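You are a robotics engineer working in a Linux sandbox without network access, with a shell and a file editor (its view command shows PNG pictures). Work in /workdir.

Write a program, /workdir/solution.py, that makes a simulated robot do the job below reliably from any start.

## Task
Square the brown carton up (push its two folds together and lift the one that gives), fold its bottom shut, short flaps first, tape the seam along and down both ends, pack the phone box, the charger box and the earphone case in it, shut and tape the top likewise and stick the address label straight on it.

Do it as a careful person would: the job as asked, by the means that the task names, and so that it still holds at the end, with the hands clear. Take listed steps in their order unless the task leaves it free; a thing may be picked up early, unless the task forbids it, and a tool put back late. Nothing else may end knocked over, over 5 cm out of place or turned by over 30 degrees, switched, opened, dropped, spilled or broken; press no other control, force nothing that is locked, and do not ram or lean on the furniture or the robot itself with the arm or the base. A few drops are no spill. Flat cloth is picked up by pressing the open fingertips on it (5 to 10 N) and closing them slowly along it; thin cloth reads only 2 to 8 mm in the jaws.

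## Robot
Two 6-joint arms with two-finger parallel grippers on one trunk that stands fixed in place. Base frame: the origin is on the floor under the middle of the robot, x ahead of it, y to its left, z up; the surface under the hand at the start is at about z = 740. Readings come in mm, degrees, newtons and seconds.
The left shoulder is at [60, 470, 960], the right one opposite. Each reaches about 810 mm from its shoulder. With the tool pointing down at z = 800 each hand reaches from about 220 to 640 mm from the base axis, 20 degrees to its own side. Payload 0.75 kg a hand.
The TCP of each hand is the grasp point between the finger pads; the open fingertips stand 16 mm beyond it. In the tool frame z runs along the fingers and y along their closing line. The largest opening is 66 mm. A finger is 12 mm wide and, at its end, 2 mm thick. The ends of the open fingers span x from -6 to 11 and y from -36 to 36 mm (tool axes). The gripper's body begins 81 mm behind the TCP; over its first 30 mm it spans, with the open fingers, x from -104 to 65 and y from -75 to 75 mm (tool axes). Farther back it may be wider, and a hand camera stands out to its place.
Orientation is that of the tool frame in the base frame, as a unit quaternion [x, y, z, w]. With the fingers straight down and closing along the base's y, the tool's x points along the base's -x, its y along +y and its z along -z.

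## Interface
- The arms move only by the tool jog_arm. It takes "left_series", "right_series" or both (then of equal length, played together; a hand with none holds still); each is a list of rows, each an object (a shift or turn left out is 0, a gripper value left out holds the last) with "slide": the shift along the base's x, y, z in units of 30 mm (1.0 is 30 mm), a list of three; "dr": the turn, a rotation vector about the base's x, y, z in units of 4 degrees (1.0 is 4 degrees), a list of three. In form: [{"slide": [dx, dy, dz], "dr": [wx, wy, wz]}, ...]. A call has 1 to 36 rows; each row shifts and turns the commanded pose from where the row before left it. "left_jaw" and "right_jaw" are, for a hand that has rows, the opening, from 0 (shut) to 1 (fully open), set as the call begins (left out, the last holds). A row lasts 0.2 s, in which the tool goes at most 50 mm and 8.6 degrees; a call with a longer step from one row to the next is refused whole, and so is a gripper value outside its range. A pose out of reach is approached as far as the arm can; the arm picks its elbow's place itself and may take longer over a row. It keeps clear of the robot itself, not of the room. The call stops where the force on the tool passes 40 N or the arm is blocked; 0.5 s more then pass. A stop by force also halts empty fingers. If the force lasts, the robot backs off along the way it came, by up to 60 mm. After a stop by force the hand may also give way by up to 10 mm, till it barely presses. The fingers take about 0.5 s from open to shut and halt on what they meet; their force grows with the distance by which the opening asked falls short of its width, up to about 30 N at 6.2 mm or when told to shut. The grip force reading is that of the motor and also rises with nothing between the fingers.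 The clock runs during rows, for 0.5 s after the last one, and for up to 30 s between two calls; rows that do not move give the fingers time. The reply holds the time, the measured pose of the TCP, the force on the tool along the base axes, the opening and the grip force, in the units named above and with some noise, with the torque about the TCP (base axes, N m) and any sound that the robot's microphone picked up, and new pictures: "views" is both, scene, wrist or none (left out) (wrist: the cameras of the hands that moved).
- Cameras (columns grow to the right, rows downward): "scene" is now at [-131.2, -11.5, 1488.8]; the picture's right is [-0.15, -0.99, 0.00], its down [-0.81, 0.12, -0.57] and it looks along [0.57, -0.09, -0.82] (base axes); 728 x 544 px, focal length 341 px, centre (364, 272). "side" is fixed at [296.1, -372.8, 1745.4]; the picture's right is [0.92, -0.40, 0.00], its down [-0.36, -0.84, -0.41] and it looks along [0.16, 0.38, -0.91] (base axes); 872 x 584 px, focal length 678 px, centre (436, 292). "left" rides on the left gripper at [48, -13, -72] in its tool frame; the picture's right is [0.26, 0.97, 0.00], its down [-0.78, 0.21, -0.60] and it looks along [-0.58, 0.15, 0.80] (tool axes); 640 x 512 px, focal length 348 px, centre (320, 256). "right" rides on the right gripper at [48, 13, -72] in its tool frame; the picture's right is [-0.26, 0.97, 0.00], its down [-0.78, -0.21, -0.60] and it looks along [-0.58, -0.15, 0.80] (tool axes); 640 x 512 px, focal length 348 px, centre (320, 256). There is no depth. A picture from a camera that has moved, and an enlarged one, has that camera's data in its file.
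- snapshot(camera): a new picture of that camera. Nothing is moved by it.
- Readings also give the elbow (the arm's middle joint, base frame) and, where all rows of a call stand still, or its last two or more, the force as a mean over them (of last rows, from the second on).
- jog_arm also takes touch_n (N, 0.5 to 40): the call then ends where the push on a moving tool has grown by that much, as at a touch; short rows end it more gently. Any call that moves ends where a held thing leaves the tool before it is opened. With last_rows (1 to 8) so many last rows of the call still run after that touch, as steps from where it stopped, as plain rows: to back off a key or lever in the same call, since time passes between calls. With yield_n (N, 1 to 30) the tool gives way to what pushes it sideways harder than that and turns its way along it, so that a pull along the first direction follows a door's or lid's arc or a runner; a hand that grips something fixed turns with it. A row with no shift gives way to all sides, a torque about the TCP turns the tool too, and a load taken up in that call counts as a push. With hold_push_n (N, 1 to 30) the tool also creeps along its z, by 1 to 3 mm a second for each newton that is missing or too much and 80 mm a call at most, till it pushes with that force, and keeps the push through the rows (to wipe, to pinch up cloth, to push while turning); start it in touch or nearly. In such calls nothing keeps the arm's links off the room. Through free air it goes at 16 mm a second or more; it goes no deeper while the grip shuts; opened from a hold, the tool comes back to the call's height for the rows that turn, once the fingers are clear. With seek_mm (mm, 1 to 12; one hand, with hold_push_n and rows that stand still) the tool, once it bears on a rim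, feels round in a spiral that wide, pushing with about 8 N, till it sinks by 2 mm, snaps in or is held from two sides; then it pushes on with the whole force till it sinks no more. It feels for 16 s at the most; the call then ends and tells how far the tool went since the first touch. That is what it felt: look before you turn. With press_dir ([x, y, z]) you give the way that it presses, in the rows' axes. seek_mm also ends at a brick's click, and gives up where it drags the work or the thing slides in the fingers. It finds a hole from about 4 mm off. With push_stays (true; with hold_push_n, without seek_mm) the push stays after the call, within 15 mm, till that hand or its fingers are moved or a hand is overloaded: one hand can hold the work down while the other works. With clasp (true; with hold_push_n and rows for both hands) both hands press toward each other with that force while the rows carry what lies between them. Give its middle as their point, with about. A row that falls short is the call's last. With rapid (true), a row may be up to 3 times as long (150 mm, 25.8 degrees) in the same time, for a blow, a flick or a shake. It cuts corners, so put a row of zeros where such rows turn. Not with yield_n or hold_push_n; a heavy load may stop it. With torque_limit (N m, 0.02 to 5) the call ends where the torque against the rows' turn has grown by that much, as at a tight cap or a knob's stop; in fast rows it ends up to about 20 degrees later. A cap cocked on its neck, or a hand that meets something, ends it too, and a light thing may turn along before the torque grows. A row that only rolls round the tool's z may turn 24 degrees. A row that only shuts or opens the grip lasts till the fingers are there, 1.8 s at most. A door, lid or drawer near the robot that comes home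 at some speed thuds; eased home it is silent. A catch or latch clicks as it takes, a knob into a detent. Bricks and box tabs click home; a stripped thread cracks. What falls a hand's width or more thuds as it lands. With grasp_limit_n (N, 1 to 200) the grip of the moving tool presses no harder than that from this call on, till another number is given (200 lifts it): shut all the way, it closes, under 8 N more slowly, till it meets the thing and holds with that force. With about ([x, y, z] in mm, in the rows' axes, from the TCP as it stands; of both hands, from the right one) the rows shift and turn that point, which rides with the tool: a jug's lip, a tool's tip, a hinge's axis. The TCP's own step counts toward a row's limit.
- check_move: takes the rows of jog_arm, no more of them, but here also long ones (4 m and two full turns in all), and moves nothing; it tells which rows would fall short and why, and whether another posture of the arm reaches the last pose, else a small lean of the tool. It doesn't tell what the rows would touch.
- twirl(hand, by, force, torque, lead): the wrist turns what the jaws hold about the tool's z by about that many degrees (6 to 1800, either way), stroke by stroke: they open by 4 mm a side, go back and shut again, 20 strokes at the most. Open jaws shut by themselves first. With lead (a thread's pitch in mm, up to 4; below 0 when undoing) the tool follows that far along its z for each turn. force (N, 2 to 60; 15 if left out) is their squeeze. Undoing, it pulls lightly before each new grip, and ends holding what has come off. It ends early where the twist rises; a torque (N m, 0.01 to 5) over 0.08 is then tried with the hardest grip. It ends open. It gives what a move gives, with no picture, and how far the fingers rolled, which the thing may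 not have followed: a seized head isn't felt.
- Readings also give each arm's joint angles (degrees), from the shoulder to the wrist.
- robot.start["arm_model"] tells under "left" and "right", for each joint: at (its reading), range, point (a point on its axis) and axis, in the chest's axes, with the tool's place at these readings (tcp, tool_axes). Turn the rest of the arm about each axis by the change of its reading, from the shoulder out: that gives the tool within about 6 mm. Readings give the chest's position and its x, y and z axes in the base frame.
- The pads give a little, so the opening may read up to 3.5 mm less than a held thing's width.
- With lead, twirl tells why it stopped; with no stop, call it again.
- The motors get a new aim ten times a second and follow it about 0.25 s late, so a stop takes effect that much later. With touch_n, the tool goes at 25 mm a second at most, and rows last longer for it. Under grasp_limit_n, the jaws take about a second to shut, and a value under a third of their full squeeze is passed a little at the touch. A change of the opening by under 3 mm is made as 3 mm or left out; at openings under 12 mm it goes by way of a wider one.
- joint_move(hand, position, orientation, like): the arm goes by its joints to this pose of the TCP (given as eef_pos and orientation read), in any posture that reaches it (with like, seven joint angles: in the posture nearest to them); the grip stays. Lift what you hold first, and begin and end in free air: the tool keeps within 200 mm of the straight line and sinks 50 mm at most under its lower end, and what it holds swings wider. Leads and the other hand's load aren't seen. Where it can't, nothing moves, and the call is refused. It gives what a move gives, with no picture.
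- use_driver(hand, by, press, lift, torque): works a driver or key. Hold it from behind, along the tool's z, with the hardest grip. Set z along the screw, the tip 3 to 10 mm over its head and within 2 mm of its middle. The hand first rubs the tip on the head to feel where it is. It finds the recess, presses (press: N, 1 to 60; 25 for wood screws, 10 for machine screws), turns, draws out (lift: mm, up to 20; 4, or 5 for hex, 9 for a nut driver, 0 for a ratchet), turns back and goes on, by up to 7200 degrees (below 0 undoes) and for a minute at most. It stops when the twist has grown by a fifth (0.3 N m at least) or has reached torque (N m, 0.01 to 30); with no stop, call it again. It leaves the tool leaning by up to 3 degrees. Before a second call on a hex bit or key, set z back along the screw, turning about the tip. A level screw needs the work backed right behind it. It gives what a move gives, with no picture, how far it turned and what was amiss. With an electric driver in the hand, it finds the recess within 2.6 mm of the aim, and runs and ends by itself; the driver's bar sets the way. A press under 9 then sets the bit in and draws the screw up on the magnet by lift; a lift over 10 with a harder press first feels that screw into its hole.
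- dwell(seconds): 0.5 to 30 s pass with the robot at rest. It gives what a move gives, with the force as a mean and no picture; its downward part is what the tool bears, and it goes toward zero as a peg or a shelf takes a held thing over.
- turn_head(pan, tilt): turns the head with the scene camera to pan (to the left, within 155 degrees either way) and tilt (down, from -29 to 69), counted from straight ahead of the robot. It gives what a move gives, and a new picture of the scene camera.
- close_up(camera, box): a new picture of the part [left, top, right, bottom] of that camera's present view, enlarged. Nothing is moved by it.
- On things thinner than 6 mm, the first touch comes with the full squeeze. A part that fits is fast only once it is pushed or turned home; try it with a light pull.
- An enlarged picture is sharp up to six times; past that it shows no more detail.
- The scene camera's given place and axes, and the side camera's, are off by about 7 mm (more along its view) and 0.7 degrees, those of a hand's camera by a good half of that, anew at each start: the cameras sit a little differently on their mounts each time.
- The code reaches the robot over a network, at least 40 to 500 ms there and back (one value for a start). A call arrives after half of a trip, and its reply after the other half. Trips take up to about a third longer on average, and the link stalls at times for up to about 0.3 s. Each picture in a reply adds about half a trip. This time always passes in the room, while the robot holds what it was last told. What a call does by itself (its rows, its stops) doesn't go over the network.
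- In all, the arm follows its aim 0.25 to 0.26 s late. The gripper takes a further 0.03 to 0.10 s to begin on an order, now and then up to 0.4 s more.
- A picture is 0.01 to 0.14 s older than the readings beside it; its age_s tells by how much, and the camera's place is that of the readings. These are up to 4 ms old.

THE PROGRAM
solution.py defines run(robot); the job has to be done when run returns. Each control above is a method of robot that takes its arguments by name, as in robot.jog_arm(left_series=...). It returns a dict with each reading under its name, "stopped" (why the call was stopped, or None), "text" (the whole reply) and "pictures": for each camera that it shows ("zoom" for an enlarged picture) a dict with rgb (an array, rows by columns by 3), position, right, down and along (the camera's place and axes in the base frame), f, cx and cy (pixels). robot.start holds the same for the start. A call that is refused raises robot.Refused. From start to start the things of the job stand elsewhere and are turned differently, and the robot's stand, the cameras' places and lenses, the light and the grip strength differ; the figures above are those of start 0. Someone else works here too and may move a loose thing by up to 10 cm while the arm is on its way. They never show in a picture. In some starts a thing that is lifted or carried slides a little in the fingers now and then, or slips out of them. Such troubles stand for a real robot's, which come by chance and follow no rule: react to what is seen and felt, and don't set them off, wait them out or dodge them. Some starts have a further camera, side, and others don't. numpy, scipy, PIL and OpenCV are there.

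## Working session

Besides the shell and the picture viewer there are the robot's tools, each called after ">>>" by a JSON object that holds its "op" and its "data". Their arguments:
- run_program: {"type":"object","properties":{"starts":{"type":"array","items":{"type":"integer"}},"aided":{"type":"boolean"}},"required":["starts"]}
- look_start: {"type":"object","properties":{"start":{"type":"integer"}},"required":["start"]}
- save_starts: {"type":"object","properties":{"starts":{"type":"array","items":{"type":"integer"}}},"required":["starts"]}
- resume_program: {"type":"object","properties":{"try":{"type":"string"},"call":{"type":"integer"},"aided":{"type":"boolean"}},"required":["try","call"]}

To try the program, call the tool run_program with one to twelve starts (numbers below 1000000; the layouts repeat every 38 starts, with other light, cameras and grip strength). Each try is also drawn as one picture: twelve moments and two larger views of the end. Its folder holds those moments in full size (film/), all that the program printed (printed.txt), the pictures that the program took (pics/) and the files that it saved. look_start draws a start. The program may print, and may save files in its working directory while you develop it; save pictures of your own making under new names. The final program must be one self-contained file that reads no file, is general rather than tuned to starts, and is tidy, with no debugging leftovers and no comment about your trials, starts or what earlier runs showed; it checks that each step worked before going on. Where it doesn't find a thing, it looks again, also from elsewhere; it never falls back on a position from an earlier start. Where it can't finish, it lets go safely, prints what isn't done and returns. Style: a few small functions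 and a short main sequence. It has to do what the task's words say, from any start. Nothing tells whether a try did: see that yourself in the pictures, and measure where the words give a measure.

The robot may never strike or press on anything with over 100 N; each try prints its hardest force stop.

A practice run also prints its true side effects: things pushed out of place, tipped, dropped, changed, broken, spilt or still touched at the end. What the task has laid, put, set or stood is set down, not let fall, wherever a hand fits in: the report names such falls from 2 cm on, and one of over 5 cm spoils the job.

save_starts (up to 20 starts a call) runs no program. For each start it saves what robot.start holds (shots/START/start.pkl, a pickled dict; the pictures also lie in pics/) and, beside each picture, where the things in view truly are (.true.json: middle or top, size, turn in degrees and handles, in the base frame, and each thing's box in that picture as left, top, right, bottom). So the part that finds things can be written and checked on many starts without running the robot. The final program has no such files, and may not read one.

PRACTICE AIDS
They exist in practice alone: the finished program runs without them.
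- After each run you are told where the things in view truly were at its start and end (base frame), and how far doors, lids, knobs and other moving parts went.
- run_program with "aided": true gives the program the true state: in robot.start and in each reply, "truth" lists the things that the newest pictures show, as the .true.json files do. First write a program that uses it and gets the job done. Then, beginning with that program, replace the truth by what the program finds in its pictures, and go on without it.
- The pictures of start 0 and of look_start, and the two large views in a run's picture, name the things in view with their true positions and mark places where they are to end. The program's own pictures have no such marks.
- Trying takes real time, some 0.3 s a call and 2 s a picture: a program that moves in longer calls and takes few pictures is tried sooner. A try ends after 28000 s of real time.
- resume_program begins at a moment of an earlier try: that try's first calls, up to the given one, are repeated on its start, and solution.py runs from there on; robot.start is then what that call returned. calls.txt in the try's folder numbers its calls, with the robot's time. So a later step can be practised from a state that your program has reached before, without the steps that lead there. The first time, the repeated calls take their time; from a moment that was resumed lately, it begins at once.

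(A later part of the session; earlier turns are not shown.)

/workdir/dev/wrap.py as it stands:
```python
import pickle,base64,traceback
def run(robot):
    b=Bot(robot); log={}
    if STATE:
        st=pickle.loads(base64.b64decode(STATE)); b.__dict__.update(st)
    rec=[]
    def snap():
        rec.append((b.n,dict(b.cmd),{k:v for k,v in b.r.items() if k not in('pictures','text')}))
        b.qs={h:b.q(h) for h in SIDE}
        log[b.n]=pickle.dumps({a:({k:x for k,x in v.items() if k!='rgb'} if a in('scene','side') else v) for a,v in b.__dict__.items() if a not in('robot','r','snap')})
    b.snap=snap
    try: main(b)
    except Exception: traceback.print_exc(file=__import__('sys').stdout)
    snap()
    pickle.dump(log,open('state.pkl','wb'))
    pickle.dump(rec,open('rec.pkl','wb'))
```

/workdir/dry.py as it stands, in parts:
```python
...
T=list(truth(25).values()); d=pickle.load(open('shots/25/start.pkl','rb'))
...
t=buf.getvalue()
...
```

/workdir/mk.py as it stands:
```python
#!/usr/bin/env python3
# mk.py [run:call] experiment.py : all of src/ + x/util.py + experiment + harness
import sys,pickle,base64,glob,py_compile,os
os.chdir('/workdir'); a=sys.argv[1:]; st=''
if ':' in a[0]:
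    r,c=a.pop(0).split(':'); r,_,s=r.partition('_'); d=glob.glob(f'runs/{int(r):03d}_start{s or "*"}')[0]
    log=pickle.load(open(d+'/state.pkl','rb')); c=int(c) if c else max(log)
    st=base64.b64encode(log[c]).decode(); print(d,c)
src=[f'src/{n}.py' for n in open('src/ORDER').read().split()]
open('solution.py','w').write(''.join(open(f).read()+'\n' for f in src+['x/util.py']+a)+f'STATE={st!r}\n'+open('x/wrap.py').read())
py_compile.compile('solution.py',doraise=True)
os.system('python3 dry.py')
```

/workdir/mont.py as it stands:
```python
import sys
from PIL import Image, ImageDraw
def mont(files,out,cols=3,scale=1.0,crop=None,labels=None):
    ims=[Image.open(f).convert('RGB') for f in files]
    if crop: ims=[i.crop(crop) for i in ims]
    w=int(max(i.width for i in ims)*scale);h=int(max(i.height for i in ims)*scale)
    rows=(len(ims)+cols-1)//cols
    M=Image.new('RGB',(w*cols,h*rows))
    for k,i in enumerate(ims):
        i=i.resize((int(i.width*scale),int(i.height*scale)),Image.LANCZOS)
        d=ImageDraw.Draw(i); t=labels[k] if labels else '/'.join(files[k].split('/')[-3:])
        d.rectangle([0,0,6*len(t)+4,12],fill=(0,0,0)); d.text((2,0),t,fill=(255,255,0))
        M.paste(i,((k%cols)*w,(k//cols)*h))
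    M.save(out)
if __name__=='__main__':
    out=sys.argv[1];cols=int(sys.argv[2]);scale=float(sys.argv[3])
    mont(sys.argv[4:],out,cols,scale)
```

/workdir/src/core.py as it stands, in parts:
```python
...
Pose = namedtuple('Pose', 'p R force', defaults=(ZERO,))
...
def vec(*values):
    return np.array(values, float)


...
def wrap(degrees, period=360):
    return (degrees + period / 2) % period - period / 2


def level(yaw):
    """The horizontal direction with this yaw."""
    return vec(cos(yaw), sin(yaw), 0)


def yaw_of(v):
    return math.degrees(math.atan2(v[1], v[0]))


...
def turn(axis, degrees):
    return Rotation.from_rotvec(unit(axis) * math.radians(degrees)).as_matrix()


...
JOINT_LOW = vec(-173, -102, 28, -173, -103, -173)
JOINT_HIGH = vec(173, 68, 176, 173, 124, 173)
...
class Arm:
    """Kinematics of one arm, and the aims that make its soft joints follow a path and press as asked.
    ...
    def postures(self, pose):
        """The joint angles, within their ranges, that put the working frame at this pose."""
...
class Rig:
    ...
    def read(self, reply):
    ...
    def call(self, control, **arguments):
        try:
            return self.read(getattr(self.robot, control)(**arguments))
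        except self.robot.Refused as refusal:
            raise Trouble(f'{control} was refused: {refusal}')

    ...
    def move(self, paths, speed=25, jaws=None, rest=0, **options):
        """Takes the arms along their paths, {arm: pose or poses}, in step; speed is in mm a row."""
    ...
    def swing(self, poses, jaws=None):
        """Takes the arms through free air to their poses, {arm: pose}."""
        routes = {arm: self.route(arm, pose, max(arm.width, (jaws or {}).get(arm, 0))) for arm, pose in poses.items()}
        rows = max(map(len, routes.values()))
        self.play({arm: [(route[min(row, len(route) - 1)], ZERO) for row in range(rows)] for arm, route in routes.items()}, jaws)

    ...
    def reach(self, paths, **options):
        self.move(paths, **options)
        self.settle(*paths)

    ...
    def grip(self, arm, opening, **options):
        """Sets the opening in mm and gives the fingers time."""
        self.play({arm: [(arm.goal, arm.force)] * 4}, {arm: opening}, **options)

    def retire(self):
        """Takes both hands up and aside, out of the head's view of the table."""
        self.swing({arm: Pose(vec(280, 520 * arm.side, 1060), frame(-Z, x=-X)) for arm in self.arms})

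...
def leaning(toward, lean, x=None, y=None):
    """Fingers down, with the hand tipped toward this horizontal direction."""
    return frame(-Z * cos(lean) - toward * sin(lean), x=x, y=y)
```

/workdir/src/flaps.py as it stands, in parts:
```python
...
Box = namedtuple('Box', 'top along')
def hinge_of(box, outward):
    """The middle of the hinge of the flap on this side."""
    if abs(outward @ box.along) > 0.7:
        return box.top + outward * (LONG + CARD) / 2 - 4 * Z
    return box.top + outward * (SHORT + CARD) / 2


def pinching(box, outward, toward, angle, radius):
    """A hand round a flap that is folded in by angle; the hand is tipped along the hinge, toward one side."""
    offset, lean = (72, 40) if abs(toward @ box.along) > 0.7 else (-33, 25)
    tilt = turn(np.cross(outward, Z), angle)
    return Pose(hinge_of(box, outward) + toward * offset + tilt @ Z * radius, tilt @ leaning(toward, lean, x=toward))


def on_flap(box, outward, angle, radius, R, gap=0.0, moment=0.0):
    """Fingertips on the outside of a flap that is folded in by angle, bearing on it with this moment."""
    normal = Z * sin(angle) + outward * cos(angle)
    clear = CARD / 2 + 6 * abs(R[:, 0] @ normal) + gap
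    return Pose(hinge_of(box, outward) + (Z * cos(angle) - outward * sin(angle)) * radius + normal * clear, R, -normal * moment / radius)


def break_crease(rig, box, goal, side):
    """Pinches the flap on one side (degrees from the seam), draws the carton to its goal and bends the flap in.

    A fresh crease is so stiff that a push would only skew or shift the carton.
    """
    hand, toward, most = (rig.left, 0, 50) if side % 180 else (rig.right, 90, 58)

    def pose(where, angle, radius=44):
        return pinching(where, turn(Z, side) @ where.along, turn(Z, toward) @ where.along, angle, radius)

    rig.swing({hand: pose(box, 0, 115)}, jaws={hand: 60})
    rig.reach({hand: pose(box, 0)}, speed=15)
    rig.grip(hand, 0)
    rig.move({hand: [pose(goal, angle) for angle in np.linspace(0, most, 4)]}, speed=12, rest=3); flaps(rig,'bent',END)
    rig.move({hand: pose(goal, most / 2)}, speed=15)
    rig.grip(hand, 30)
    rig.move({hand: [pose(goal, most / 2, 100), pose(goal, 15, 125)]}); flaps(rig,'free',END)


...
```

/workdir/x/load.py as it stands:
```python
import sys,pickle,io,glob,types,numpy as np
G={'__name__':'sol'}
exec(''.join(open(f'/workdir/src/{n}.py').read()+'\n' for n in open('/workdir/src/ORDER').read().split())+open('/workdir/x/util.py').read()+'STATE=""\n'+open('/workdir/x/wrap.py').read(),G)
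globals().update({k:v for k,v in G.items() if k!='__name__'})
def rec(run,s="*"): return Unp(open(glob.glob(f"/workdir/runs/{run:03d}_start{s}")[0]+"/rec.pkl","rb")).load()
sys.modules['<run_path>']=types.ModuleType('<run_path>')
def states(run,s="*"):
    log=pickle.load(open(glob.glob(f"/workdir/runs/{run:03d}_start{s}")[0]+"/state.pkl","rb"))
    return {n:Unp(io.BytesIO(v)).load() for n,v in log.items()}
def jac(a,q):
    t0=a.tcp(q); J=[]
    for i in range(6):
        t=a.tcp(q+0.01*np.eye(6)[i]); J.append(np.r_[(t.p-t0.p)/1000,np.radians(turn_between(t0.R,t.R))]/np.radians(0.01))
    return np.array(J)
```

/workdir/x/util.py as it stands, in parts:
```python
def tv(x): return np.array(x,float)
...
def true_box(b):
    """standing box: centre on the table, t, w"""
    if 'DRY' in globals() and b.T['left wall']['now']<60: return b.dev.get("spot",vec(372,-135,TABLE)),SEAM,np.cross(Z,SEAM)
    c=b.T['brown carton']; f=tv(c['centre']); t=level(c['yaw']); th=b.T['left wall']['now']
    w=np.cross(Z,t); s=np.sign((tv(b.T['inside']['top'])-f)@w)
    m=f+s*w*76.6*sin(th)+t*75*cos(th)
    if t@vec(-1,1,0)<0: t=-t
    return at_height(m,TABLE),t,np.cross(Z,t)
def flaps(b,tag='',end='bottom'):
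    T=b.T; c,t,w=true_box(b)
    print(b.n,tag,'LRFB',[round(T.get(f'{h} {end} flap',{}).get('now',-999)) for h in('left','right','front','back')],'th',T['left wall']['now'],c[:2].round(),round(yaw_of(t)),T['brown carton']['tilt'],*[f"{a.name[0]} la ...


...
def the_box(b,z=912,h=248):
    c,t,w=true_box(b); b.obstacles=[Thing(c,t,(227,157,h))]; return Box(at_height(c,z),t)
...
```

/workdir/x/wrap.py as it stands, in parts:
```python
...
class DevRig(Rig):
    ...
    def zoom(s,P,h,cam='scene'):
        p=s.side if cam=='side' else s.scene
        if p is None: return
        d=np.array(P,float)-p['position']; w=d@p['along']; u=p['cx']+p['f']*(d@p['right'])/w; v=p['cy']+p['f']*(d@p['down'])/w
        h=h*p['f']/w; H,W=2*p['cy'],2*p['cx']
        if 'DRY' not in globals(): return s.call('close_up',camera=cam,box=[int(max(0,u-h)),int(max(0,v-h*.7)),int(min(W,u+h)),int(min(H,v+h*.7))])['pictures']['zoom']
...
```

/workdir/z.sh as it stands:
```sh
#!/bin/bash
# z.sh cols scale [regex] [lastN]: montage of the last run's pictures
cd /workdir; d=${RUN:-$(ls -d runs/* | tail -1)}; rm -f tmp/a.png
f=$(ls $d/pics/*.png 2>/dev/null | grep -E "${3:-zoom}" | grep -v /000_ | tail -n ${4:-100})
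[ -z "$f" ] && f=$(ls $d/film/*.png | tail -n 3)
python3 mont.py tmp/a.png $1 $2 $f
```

>>> {"op": "resume_program", "data": {"try": "090_start25", "call": 199, "aided": true}}

```text
start 25: the program ran to its end; ended at 518 s after 15 calls; force stops 0; side effects: none; picture: runs/092_start25/film.png
truly, at the start (base frame, mm): brown carton middle [430.0, -145.0, 742.0], turned -90.0 degrees; phone box middle [320.0, 80.0, 757.0], turned -88.0 degrees; brown carton inside top [388.0, -145.0, 818.0], turned -90.0 degrees; charger box middle [396.0, 152.0, 757.0], turned 4.0 degrees; earphone case middle [604.0, -40.0, 752.0], turned -114.0 degrees; address label middle [585.0, 80.0, 815.0], turned -90.0 degrees; brown carton back wall middle [430.0, -295.0, 751.0], turned to 178.0 degrees (shut 90.0, open 0.0); brown carton back top flap middle [516.0, -295.0, 751.0], turned to 0.0 degrees (shut 90.0, open 0.0); brown carton back bottom flap middle [344.0, -295.0, 751.0], turned to 0.0 degrees (shut 90.0, open 0.0); brown carton front top flap middle [516.0, -145.0, 742.0], turned to 0.0 degrees (shut 90.0, open 0.0); brown carton left wall middle [430.0, -110.0, 748.0], turned to 2.0 degrees (shut 90.0, open 0.0); brown carton left top flap middle [512.0, -110.0, 748.0], turned to 0.0 degrees (shut 90.0, open 0.0); brown carton front bottom flap middle [344.0, -145.0, 742.0], turned to 0.0 degrees (shut 90.0, open 0.0); brown carton left bottom flap middle [348.0, -110.0, 748.0], turned to 0.0 degrees (shut 90.0, open 0.0); blue tape gun middle [464.0, -543.0, 769.0], turned 5.0 degrees; yellow test lead middle [325.0, 336.0, 743.0]
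truly, at the end (base frame, mm): brown carton middle [298.0, -89.0, 790.0], turned 68.0 degrees; phone box middle [314.0, 147.0, 757.0], turned -88.0 degrees; charger box middle [396.0, 152.0, 757.0], turned 4.0 degrees; earphone case middle [604.0, -40.0, 752.0], turned -114.0 degrees; address label middle [585.0, 80.0, 815.0], turned -90.0 degrees; brown carton left top flap middle [330.0, -219.0, 872.0], turned to -0.0 degrees (shut 90.0, open 0.0); brown carton right top flap middle [412.0, -10.0, 872.0], turned to 0.0 degrees (shut 90.0, open 0.0); brown carton front top flap middle [298.0, -89.0, 876.0], turned to -0.2 degrees (shut 90.0, open 0.0); brown carton back top flap middle [443.0, -139.0, 876.0], turned to 1.1 degrees (shut 90.0, open 0.0); brown carton right wall middle [412.0, -11.0, 790.0], turned to 87.5 degrees (shut 90.0, open 0.0); brown carton left wall middle [330.0, -219.0, 790.0], turned to 87.4 degrees (shut 90.0, open 0.0); brown carton back wall middle [444.0, -140.0, 790.0], turned to 92.5 degrees (shut 90.0, open 0.0); brown carton right bottom flap middle [399.0, -47.0, 747.0], turned to 92.3 degrees (shut 90.0, open 0.0); brown carton left bottom flap middle [342.0, -183.0, 746.0], turned to 90.2 degrees (shut 90.0, open 0.0); brown carton front bottom flap middle [334.0, -103.0, 742.0], turned to 90.3 degrees (shut 90.0, open 0.0); brown carton back bottom flap middle [408.0, -126.0, 742.0], turned to 90.3 degrees (shut 90.0, open 0.0)
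truly, parts that move: brown carton back wall turns from 90 (shut) to 0 (open) degrees: 178 at the start, 92.4 to 178 on the way, 92.5 at the end; brown carton back top flap turns from 90 (shut) to 0 (open) degrees: 0 at the start, 0 to 1.8 on the way, 1.1 at the end; brown carton back bottom flap turns from 90 (shut) to 0 (open) degrees: 0 at the start, 0 to 90.4 on the way, 90.3 at the end; brown carton front top flap turns from 90 (shut) to 0 (open) degrees: 0 at the start, -0.2 to 0 on the way, -0.2 at the end; brown carton left wall turns from 90 (shut) to 0 (open) degrees: 2 at the start, 2 to 87.6 on the way, 87.4 at the end; brown carton left top flap turns from 90 (shut) to 0 (open) degrees: 0 at the start, 0 to 0 on the way, -0 at the end; brown carton front bottom flap turns from 90 (shut) to 0 (open) degrees: 0 at the start, 0 to 90.4 on the way, 90.3 at the end; brown carton left bottom flap turns from 90 (shut) to 0 (open) degrees: 0 at the start, 0 to 91 on the way, 90.2 at the end
[204] near L[345.  15. 858.] lag[ 3. -0. -4.] F[-0.  0. -7.] w44 R[ 394. -243.  855.] lag[-1.  1. -1.] F[ 6.  0. -6.] w44
205 clasp [427 -63 864] 135.0 90 in [373 -118 906] l [-2 -3 2] [-5 13 4] 45 r [-4 4 0] [-5 -9 4] 44
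206 up [427 -63 975] 136.0 90 in [374 -118 1017] l [0 -1 0] [0 7 -6] 45 r [-6 4 -2] [2 -7 -6] 44
207 0 [396 -69 1020] 129.0 127 in [335 -129 1003] l [0 1 0] [-1 6 4] 46 r [-4 3 0] [2 -7 3] 44
208 1 [344 -79 1028] 106.0 143 in [317 -135 966] l [5 2 4] [-6 8 2] 44 r [-2 0 -1] [-6 -5 4] 44
209 2 [306 -89 1001] 77.0 122 in [334 -133 930] l [0 1 1] [0 6 -8] 44 r [-2 1 -3] [2 -7 -5] 44
210 3 [301 -86 952] 66.0 87 in [372 -121 914] l [-7 -3 -2] [9 -2 -4] 44 r [-1 0 -3] [9 -6 -2] 44
211 low [299 -86 806] 66.0 87 in [372 -121 914] l [-7 -5 0] [-2 10 4] 44 r [2 1 -1] [-4 -8 4] 44
212 down [301 -87 792] 66.0 90 in [372 -121 914] l [-9 -4 -4] [-4 13 9] 45 r [-1 2 0] [-6 -10 6] 44
213 free [298 -89 790] 68.0 90 in [372 -121 914] l [3 1 -2] [4 -3 -6] 44 r [-2 0 0] [1 1 -7] 44
214 end [298 -89 790] 68.0 90 in [372 -121 914] l [3 1 -2] [4 -3 -6] 44 r [-2 0 0] [1 1 -7] 44
```

```bash
cd /workdir; python3 - <<'E'
s=open('src/flaps.py').read()
s=s.replace('''def pinching(box, outward, toward, angle, radius):
    """A hand round a flap that is folded in by angle; the hand is tipped along the hinge, toward one side."""
    offset, lean = (72, 40) if abs(toward @ box.along) > 0.7 else (-33, 25)
''','''def pinching(box, outward, toward, angle, radius, offset, lean):
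    """A hand round a flap that is folded in by angle; the hand is offset and tipped along the hinge, toward one side."""
''')
s=s.replace('''    hand, toward, most = (rig.left, 0, 50) if side % 180 else (rig.right, 90, 58)
''','''    hand, toward, most, hold = (rig.left, 0, 50, (72, 40)) if side % 180 else (rig.right, 90, 58, (-33, 25))
''').replace("@ where.along, angle, radius)","@ where.along, angle, radius, *hold)")
s+='''

def between(box, goal, part):
    return Box(box.top + (goal.top - box.top) * part, turn(Z, wrap(yaw_of(goal.along) - yaw_of(box.along)) * part) @ box.along)


def spread_long_flaps(rig, box, goal):
    """Draws the open carton to its goal and bends both long flaps out, to make room for a hand."""
    left, right = rig.arms

    def pose(arm, where, angle=0, radius=44):
        return pinching(where, np.cross(where.along, Z) * arm.side, where.along * arm.side, angle, radius, 25, 25)

    rig.swing({right: pose(right, box, 0, 115)}, jaws={right: 60})
    rig.reach({right: pose(right, box)}, speed=15)
    rig.grip(right, 0)
    rig.reach({right: [pose(right, between(box, goal, part)) for part in np.linspace(0.1, 1, 10)]}, speed=12); flaps(rig,'drawn',END)
    rig.swing({left: pose(left, goal, 0, 115)}, jaws={left: 60})
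    rig.reach({left: pose(left, goal)}, speed=15)
    rig.grip(left, 0); flaps(rig,'both',END)
    rig.move({arm: [pose(arm, goal, angle) for angle in np.linspace(-10, -62, 5)] for arm in rig.arms}, speed=12, rest=10); flaps(rig,'bent',END)
    rig.move({arm: pose(arm, goal, -30) for arm in rig.arms}, speed=15)
    rig.move({arm: pose(arm, goal, -30) for arm in rig.arms}, jaws={left: 30, right: 30}, rest=3)
    rig.move({arm: [pose(arm, goal, -30, 100), pose(arm, goal, -15, 135)] for arm in rig.arms}); flaps(rig,'free',END)
'''
open('src/flaps.py','w').write(s)
s=open('x/util.py').read()
s=s.replace("s=np.sign((tv(b.T['inside']['top'])-f)@w)","s=np.sign((tv(b.T['back wall']['centre'])-f)@w)")
s=s.replace("if t@vec(-1,1,0)<0: t=-t","if t@vec(-.3,1,0)<0: t=-t")
open('x/util.py','w').write(s)
E
cat > x/v2.py <<'E'
END='top'
def main(b):
    box=the_box(b,838,176); goal=Box(vec(372,-89,838),level(135))
    spread_long_flaps(b,box,goal)
    b.retire(); b.call('snapshot',camera='scene'); flaps(b,'end',END); b.zoom(goal.top,260)
E
./mk.py 92:214 x/v2.py
```

```text
  File "solution.py", line 945, in main
    spread_long_flaps(b,box,goal)
    ~~~~~~~~~~~~~~~~~^^^^^^^^^^^^
  File "solution.py", line 728, in spread_long_flaps
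    rig.move({arm: [pose(arm, goal, angle) for angle in np.linspace(-10, -62, 5)] for arm in rig.arms}, speed=12, rest=10); flaps(rig,'bent',END)
    ~~~~~~~~^^^^^^^^^^^^^^^^^^^^^^^^^^^^^^^^^^^^^^^^^^^^^^^^^^^^^^^^^^^^^^^^^^^^^^^^^^^^^^^^^^^^^^^^^^^^^^^^^^^^^^^^^^^^^^
  File "solution.py", line 275, in move
    track.append((arm.nearest(pose, track[-1][0], within=50), pose.force))
                  ~~~~~~~~~~~^^^^^^^^^^^^^^^^^^^^^^^^^^^^^^^
  File "solution.py", line 171, in nearest
    raise Trouble(f'the {self.name} hand cannot reach {np.round(pose.p)}')
sol.Trouble: the right hand cannot reach [ 315. -181.  871.]
[221] end L[409. -17. 882.] lag[0. 0. 0.] F[ 4. -3. -6.] w44 R[ 335. -161.  882.] lag[0. 0. 0.] F[ 1.  1. -7.] w44

dry right: [   0.   -4.  100.    6.   31. -121.] .. [ 55.  19. 119.  56.  83. -15.] left: [  43.    5.   57.   -6.   30. -107.] .. [ 56.  36. 121.  85.  67.  14.]
runs/092_start25 214
```

```bash
cd /workdir; cat > tmp/fl.py <<'E'
exec(open('/workdir/x/load.py').read())
L,R=Arm('left'),Arm('right'); JOINT_LOW[3]=JOINT_LOW[5]=-181; JOINT_HIGH[3]=JOINT_HIGH[5]=181
g=Box(vec(372,-89,838),level(135))
for off,lean in((25,25),(25,35),(-25,-25)):
  print(off,lean)
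  for a in (0,-15,-30,-45,-62):
    print(*[q.round()[2:] for arm in(L,R) for q in arm.postures(pinching(g,np.cross(g.along,Z)*arm.side,g.along*arm.side,a,44,off,lean)) if q[4]>0])
E
python3 tmp/fl.py
```

```text
25 25
[72. -6. 48. 14.] [ 100.   27.   68. -111.]
[76. 17. 44. -2.] [ 115.   36.   51. -127.]
[ 78.  40.  47. -19.] [ 129.   58.   37. -155.]
[ 78.  59.  54. -32.] [141.  95.  35. 160.]
[ 76.  76.  64. -40.] [150. 126.  54. 117.]
25 35
[ 84. -13.  31.  21.] [  99.   36.   72. -119.]
[87. 20. 27. -6.] [ 113.   46.   58. -137.]
[ 89.  53.  32. -31.] [ 126.   63.   49. -164.]
[ 89.  74.  42. -45.] [137.  87.  48. 162.]
[ 87.  88.  56. -52.] [144. 109.  60. 125.]
-25 -25
[ 92. -24.  75. -60.]
[108. -34.  60. -43.]
[121. -52.  49. -18.]
[132. -77.  47.  16.]
[ 140. -101.   58.   53.]
```

```bash
cd /workdir; python3 - <<'E'
s=open('src/flaps.py').read()
a=s.index('def pinching'); b=s.index('def on_flap')
s=s[:a]+'''def pinching(box, outward, angle, radius, shift, R):
    """A hand round a flap that is folded in by angle; it is shifted along the hinge, and lies as R at the upright flap."""
    tilt = turn(np.cross(outward, Z), angle)
    return Pose(hinge_of(box, outward) + shift + tilt @ Z * radius, tilt @ R)


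'''+s[b:]
s=s.replace('''hand, toward, most, hold = (rig.left, 0, 50, (72, 40)) if side % 180 else (rig.right, 90, 58, (-33, 25))
''','''hand, way, most, shift, lean = (rig.left, 0, 50, 72, 40) if side % 180 else (rig.right, 90, 58, -33, 25)
''').replace('''        return pinching(where, turn(Z, side) @ where.along, turn(Z, toward) @ where.along, angle, radius, *hold)''','''        toward = turn(Z, way) @ where.along
        return pinching(where, turn(Z, side) @ where.along, angle, radius, toward * shift, leaning(toward, lean, x=toward))''')
s=s.replace('''        return pinching(where, np.cross(where.along, Z) * arm.side, where.along * arm.side, angle, radius, 25, 25)''','''        toward = where.along * arm.side
        return pinching(where, np.cross(toward, Z), angle, radius, toward * 25, leaning(toward, 25, x=where.along))''')
open('src/flaps.py','w').write(s)
E
./mk.py 92:214 x/v2.py
```

```text
dry right: [ -13.  -25.  100.    0.   31. -121.] .. [ 55.  19. 150. 126.  94. 165.] left: [ -13.  -25.   57.   -6.   30. -107.] .. [ 56.  48. 121.  85.  94.  14.]
runs/092_start25 214
```

>>> {"op": "resume_program", "data": {"try": "092_start25", "call": 214, "aided": true}}

```text
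start 25: the program ran to its end; ended at 572 s after 22 calls; force stops 0; side effects: none; picture: runs/093_start25/film.png
truly, at the start (base frame, mm): brown carton middle [430.0, -145.0, 742.0], turned -90.0 degrees; phone box middle [320.0, 80.0, 757.0], turned -88.0 degrees; brown carton inside top [388.0, -145.0, 818.0], turned -90.0 degrees; charger box middle [396.0, 152.0, 757.0], turned 4.0 degrees; earphone case middle [604.0, -40.0, 752.0], turned -114.0 degrees; address label middle [585.0, 80.0, 815.0], turned -90.0 degrees; brown carton back wall middle [430.0, -295.0, 751.0], turned to 178.0 degrees (shut 90.0, open 0.0); brown carton back top flap middle [516.0, -295.0, 751.0], turned to 0.0 degrees (shut 90.0, open 0.0); brown carton back bottom flap middle [344.0, -295.0, 751.0], turned to 0.0 degrees (shut 90.0, open 0.0); brown carton front top flap middle [516.0, -145.0, 742.0], turned to 0.0 degrees (shut 90.0, open 0.0); brown carton left wall middle [430.0, -110.0, 748.0], turned to 2.0 degrees (shut 90.0, open 0.0); brown carton left top flap middle [512.0, -110.0, 748.0], turned to 0.0 degrees (shut 90.0, open 0.0); brown carton front bottom flap middle [344.0, -145.0, 742.0], turned to 0.0 degrees (shut 90.0, open 0.0); brown carton left bottom flap middle [348.0, -110.0, 748.0], turned to 0.0 degrees (shut 90.0, open 0.0); blue tape gun middle [464.0, -543.0, 769.0], turned 5.0 degrees; yellow test lead middle [325.0, 336.0, 743.0]
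truly, at the end (base frame, mm): brown carton middle [321.0, -143.0, 790.0], turned 138.0 degrees; phone box middle [314.0, 147.0, 757.0], turned -88.0 degrees; brown carton inside top [373.0, -86.0, 748.0], turned 138.0 degrees; charger box middle [396.0, 152.0, 757.0], turned 4.0 degrees; earphone case middle [604.0, -40.0, 752.0], turned -114.0 degrees; address label middle [585.0, 80.0, 815.0], turned -90.0 degrees; yellow banana plug middle [303.0, 483.0, 746.0], turned 0.0 degrees; yellow banana plug middle [347.0, 483.0, 746.0], turned 0.0 degrees; white usb plug middle [408.0, 481.0, 744.0], turned 0.0 degrees; blue tape gun middle [466.0, -545.0, 769.0], turned 7.0 degrees; white usb plug middle [452.0, 481.0, 744.0], turned 0.0 degrees; yellow test lead middle [325.0, 336.0, 743.0]; white test lead middle [430.0, 339.0, 742.0]; brown carton front top flap middle [308.0, -158.0, 870.0], turned to -32.0 degrees (shut 90.0, open 0.0); bench meter middle [600.0, 600.0, 790.0], turned -90.0 degrees; brown carton left top flap middle [453.0, -159.0, 872.0], turned to -0.0 degrees (shut 90.0, open 0.0)
truly, parts that move: brown carton back wall turns from 90 (shut) to 0 (open) degrees: 178 at the start, 92.4 to 178 on the way, 92.6 at the end; brown carton back top flap turns from 90 (shut) to 0 (open) degrees: 0 at the start, -58.8 to 1.8 on the way, -28.8 at the end; brown carton back bottom flap turns from 90 (shut) to 0 (open) degrees: 0 at the start, 0 to 90.4 on the way, 90.3 at the end; brown carton front top flap turns from 90 (shut) to 0 (open) degrees: 0 at the start, -61.9 to 0.1 on the way, -32 at the end; brown carton left wall turns from 90 (shut) to 0 (open) degrees: 2 at the start, 2 to 87.6 on the way, 87.4 at the end; brown carton left top flap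 turns from 90 (shut) to 0 (open) degrees: 0 at the start, 0 to 0 on the way, -0 at the end; brown carton front bottom flap turns from 90 (shut) to 0 (open) degrees: 0 at the start, 0 to 90.4 on the way, 90.2 at the end; brown carton left bottom flap turns from 90 (shut) to 0 (open) degrees: 0 at the start, 0 to 91 on the way, 90 at the end
224 drawn LRFB [0, 0, 0, 1] th 87.5 [368. -88.] 137 90 l lag[-1. -2. -6.] F4 r lag[-1.  0. -1.] F10
229 both LRFB [0, 0, 0, 0] th 87.4 [369. -87.] 137 90 l lag[ 1. -2. -1.] F14 r lag[-2.  2. -1.] F7
230 bent LRFB [0, 0, -62, -59] th 87.4 [369. -84.] 137 90 l lag[ 2.  4. -7.] F10 r lag[-3. -3.  4.] F7
233 free LRFB [0, 0, -32, -29] th 87.4 [370. -84.] 138 90 l lag[-2. -1. -0.] F6 r lag[ 3. -1.  3.] F8
235 end LRFB [0, 0, -32, -29] th 87.4 [370. -84.] 138 90 l lag[ 0. -7.  2.] F7 r lag[-1. -0. -3.] F7
```

```bash
cd /workdir; ./z.sh 1 1
```

```text
(no output)
```

View /workdir/tmp/a.png

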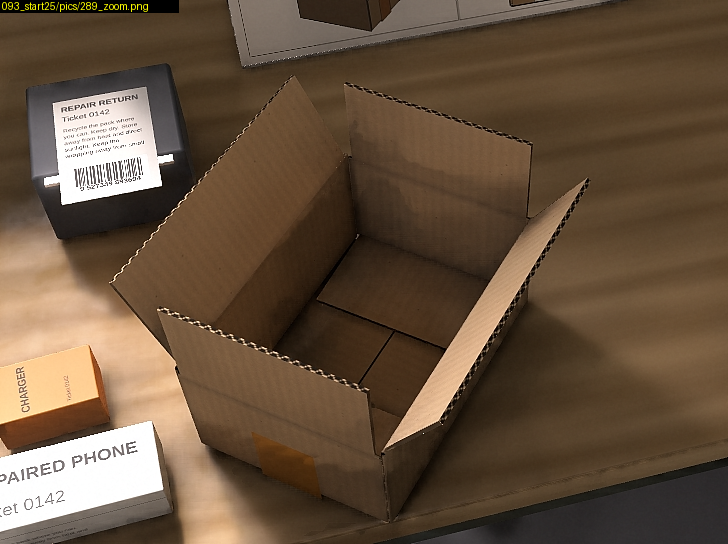

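```bash
cd /workdir && ls && wc -l src/*.py x/util.py
```

```text
__pycache__
camerr.py
dev
dry.py
hd.sh
lay.py
mk.py
mk.sh
mont.py
ortho.py
pics
runs
shots
solution.py
src
start0
tab.py
tmp
x
z.sh
  365 src/core.py
  105 src/flaps.py
   29 src/flip.py
  134 src/goods.py
  126 src/square.py
  108 src/tape.py
   69 x/util.py
  936 total
```

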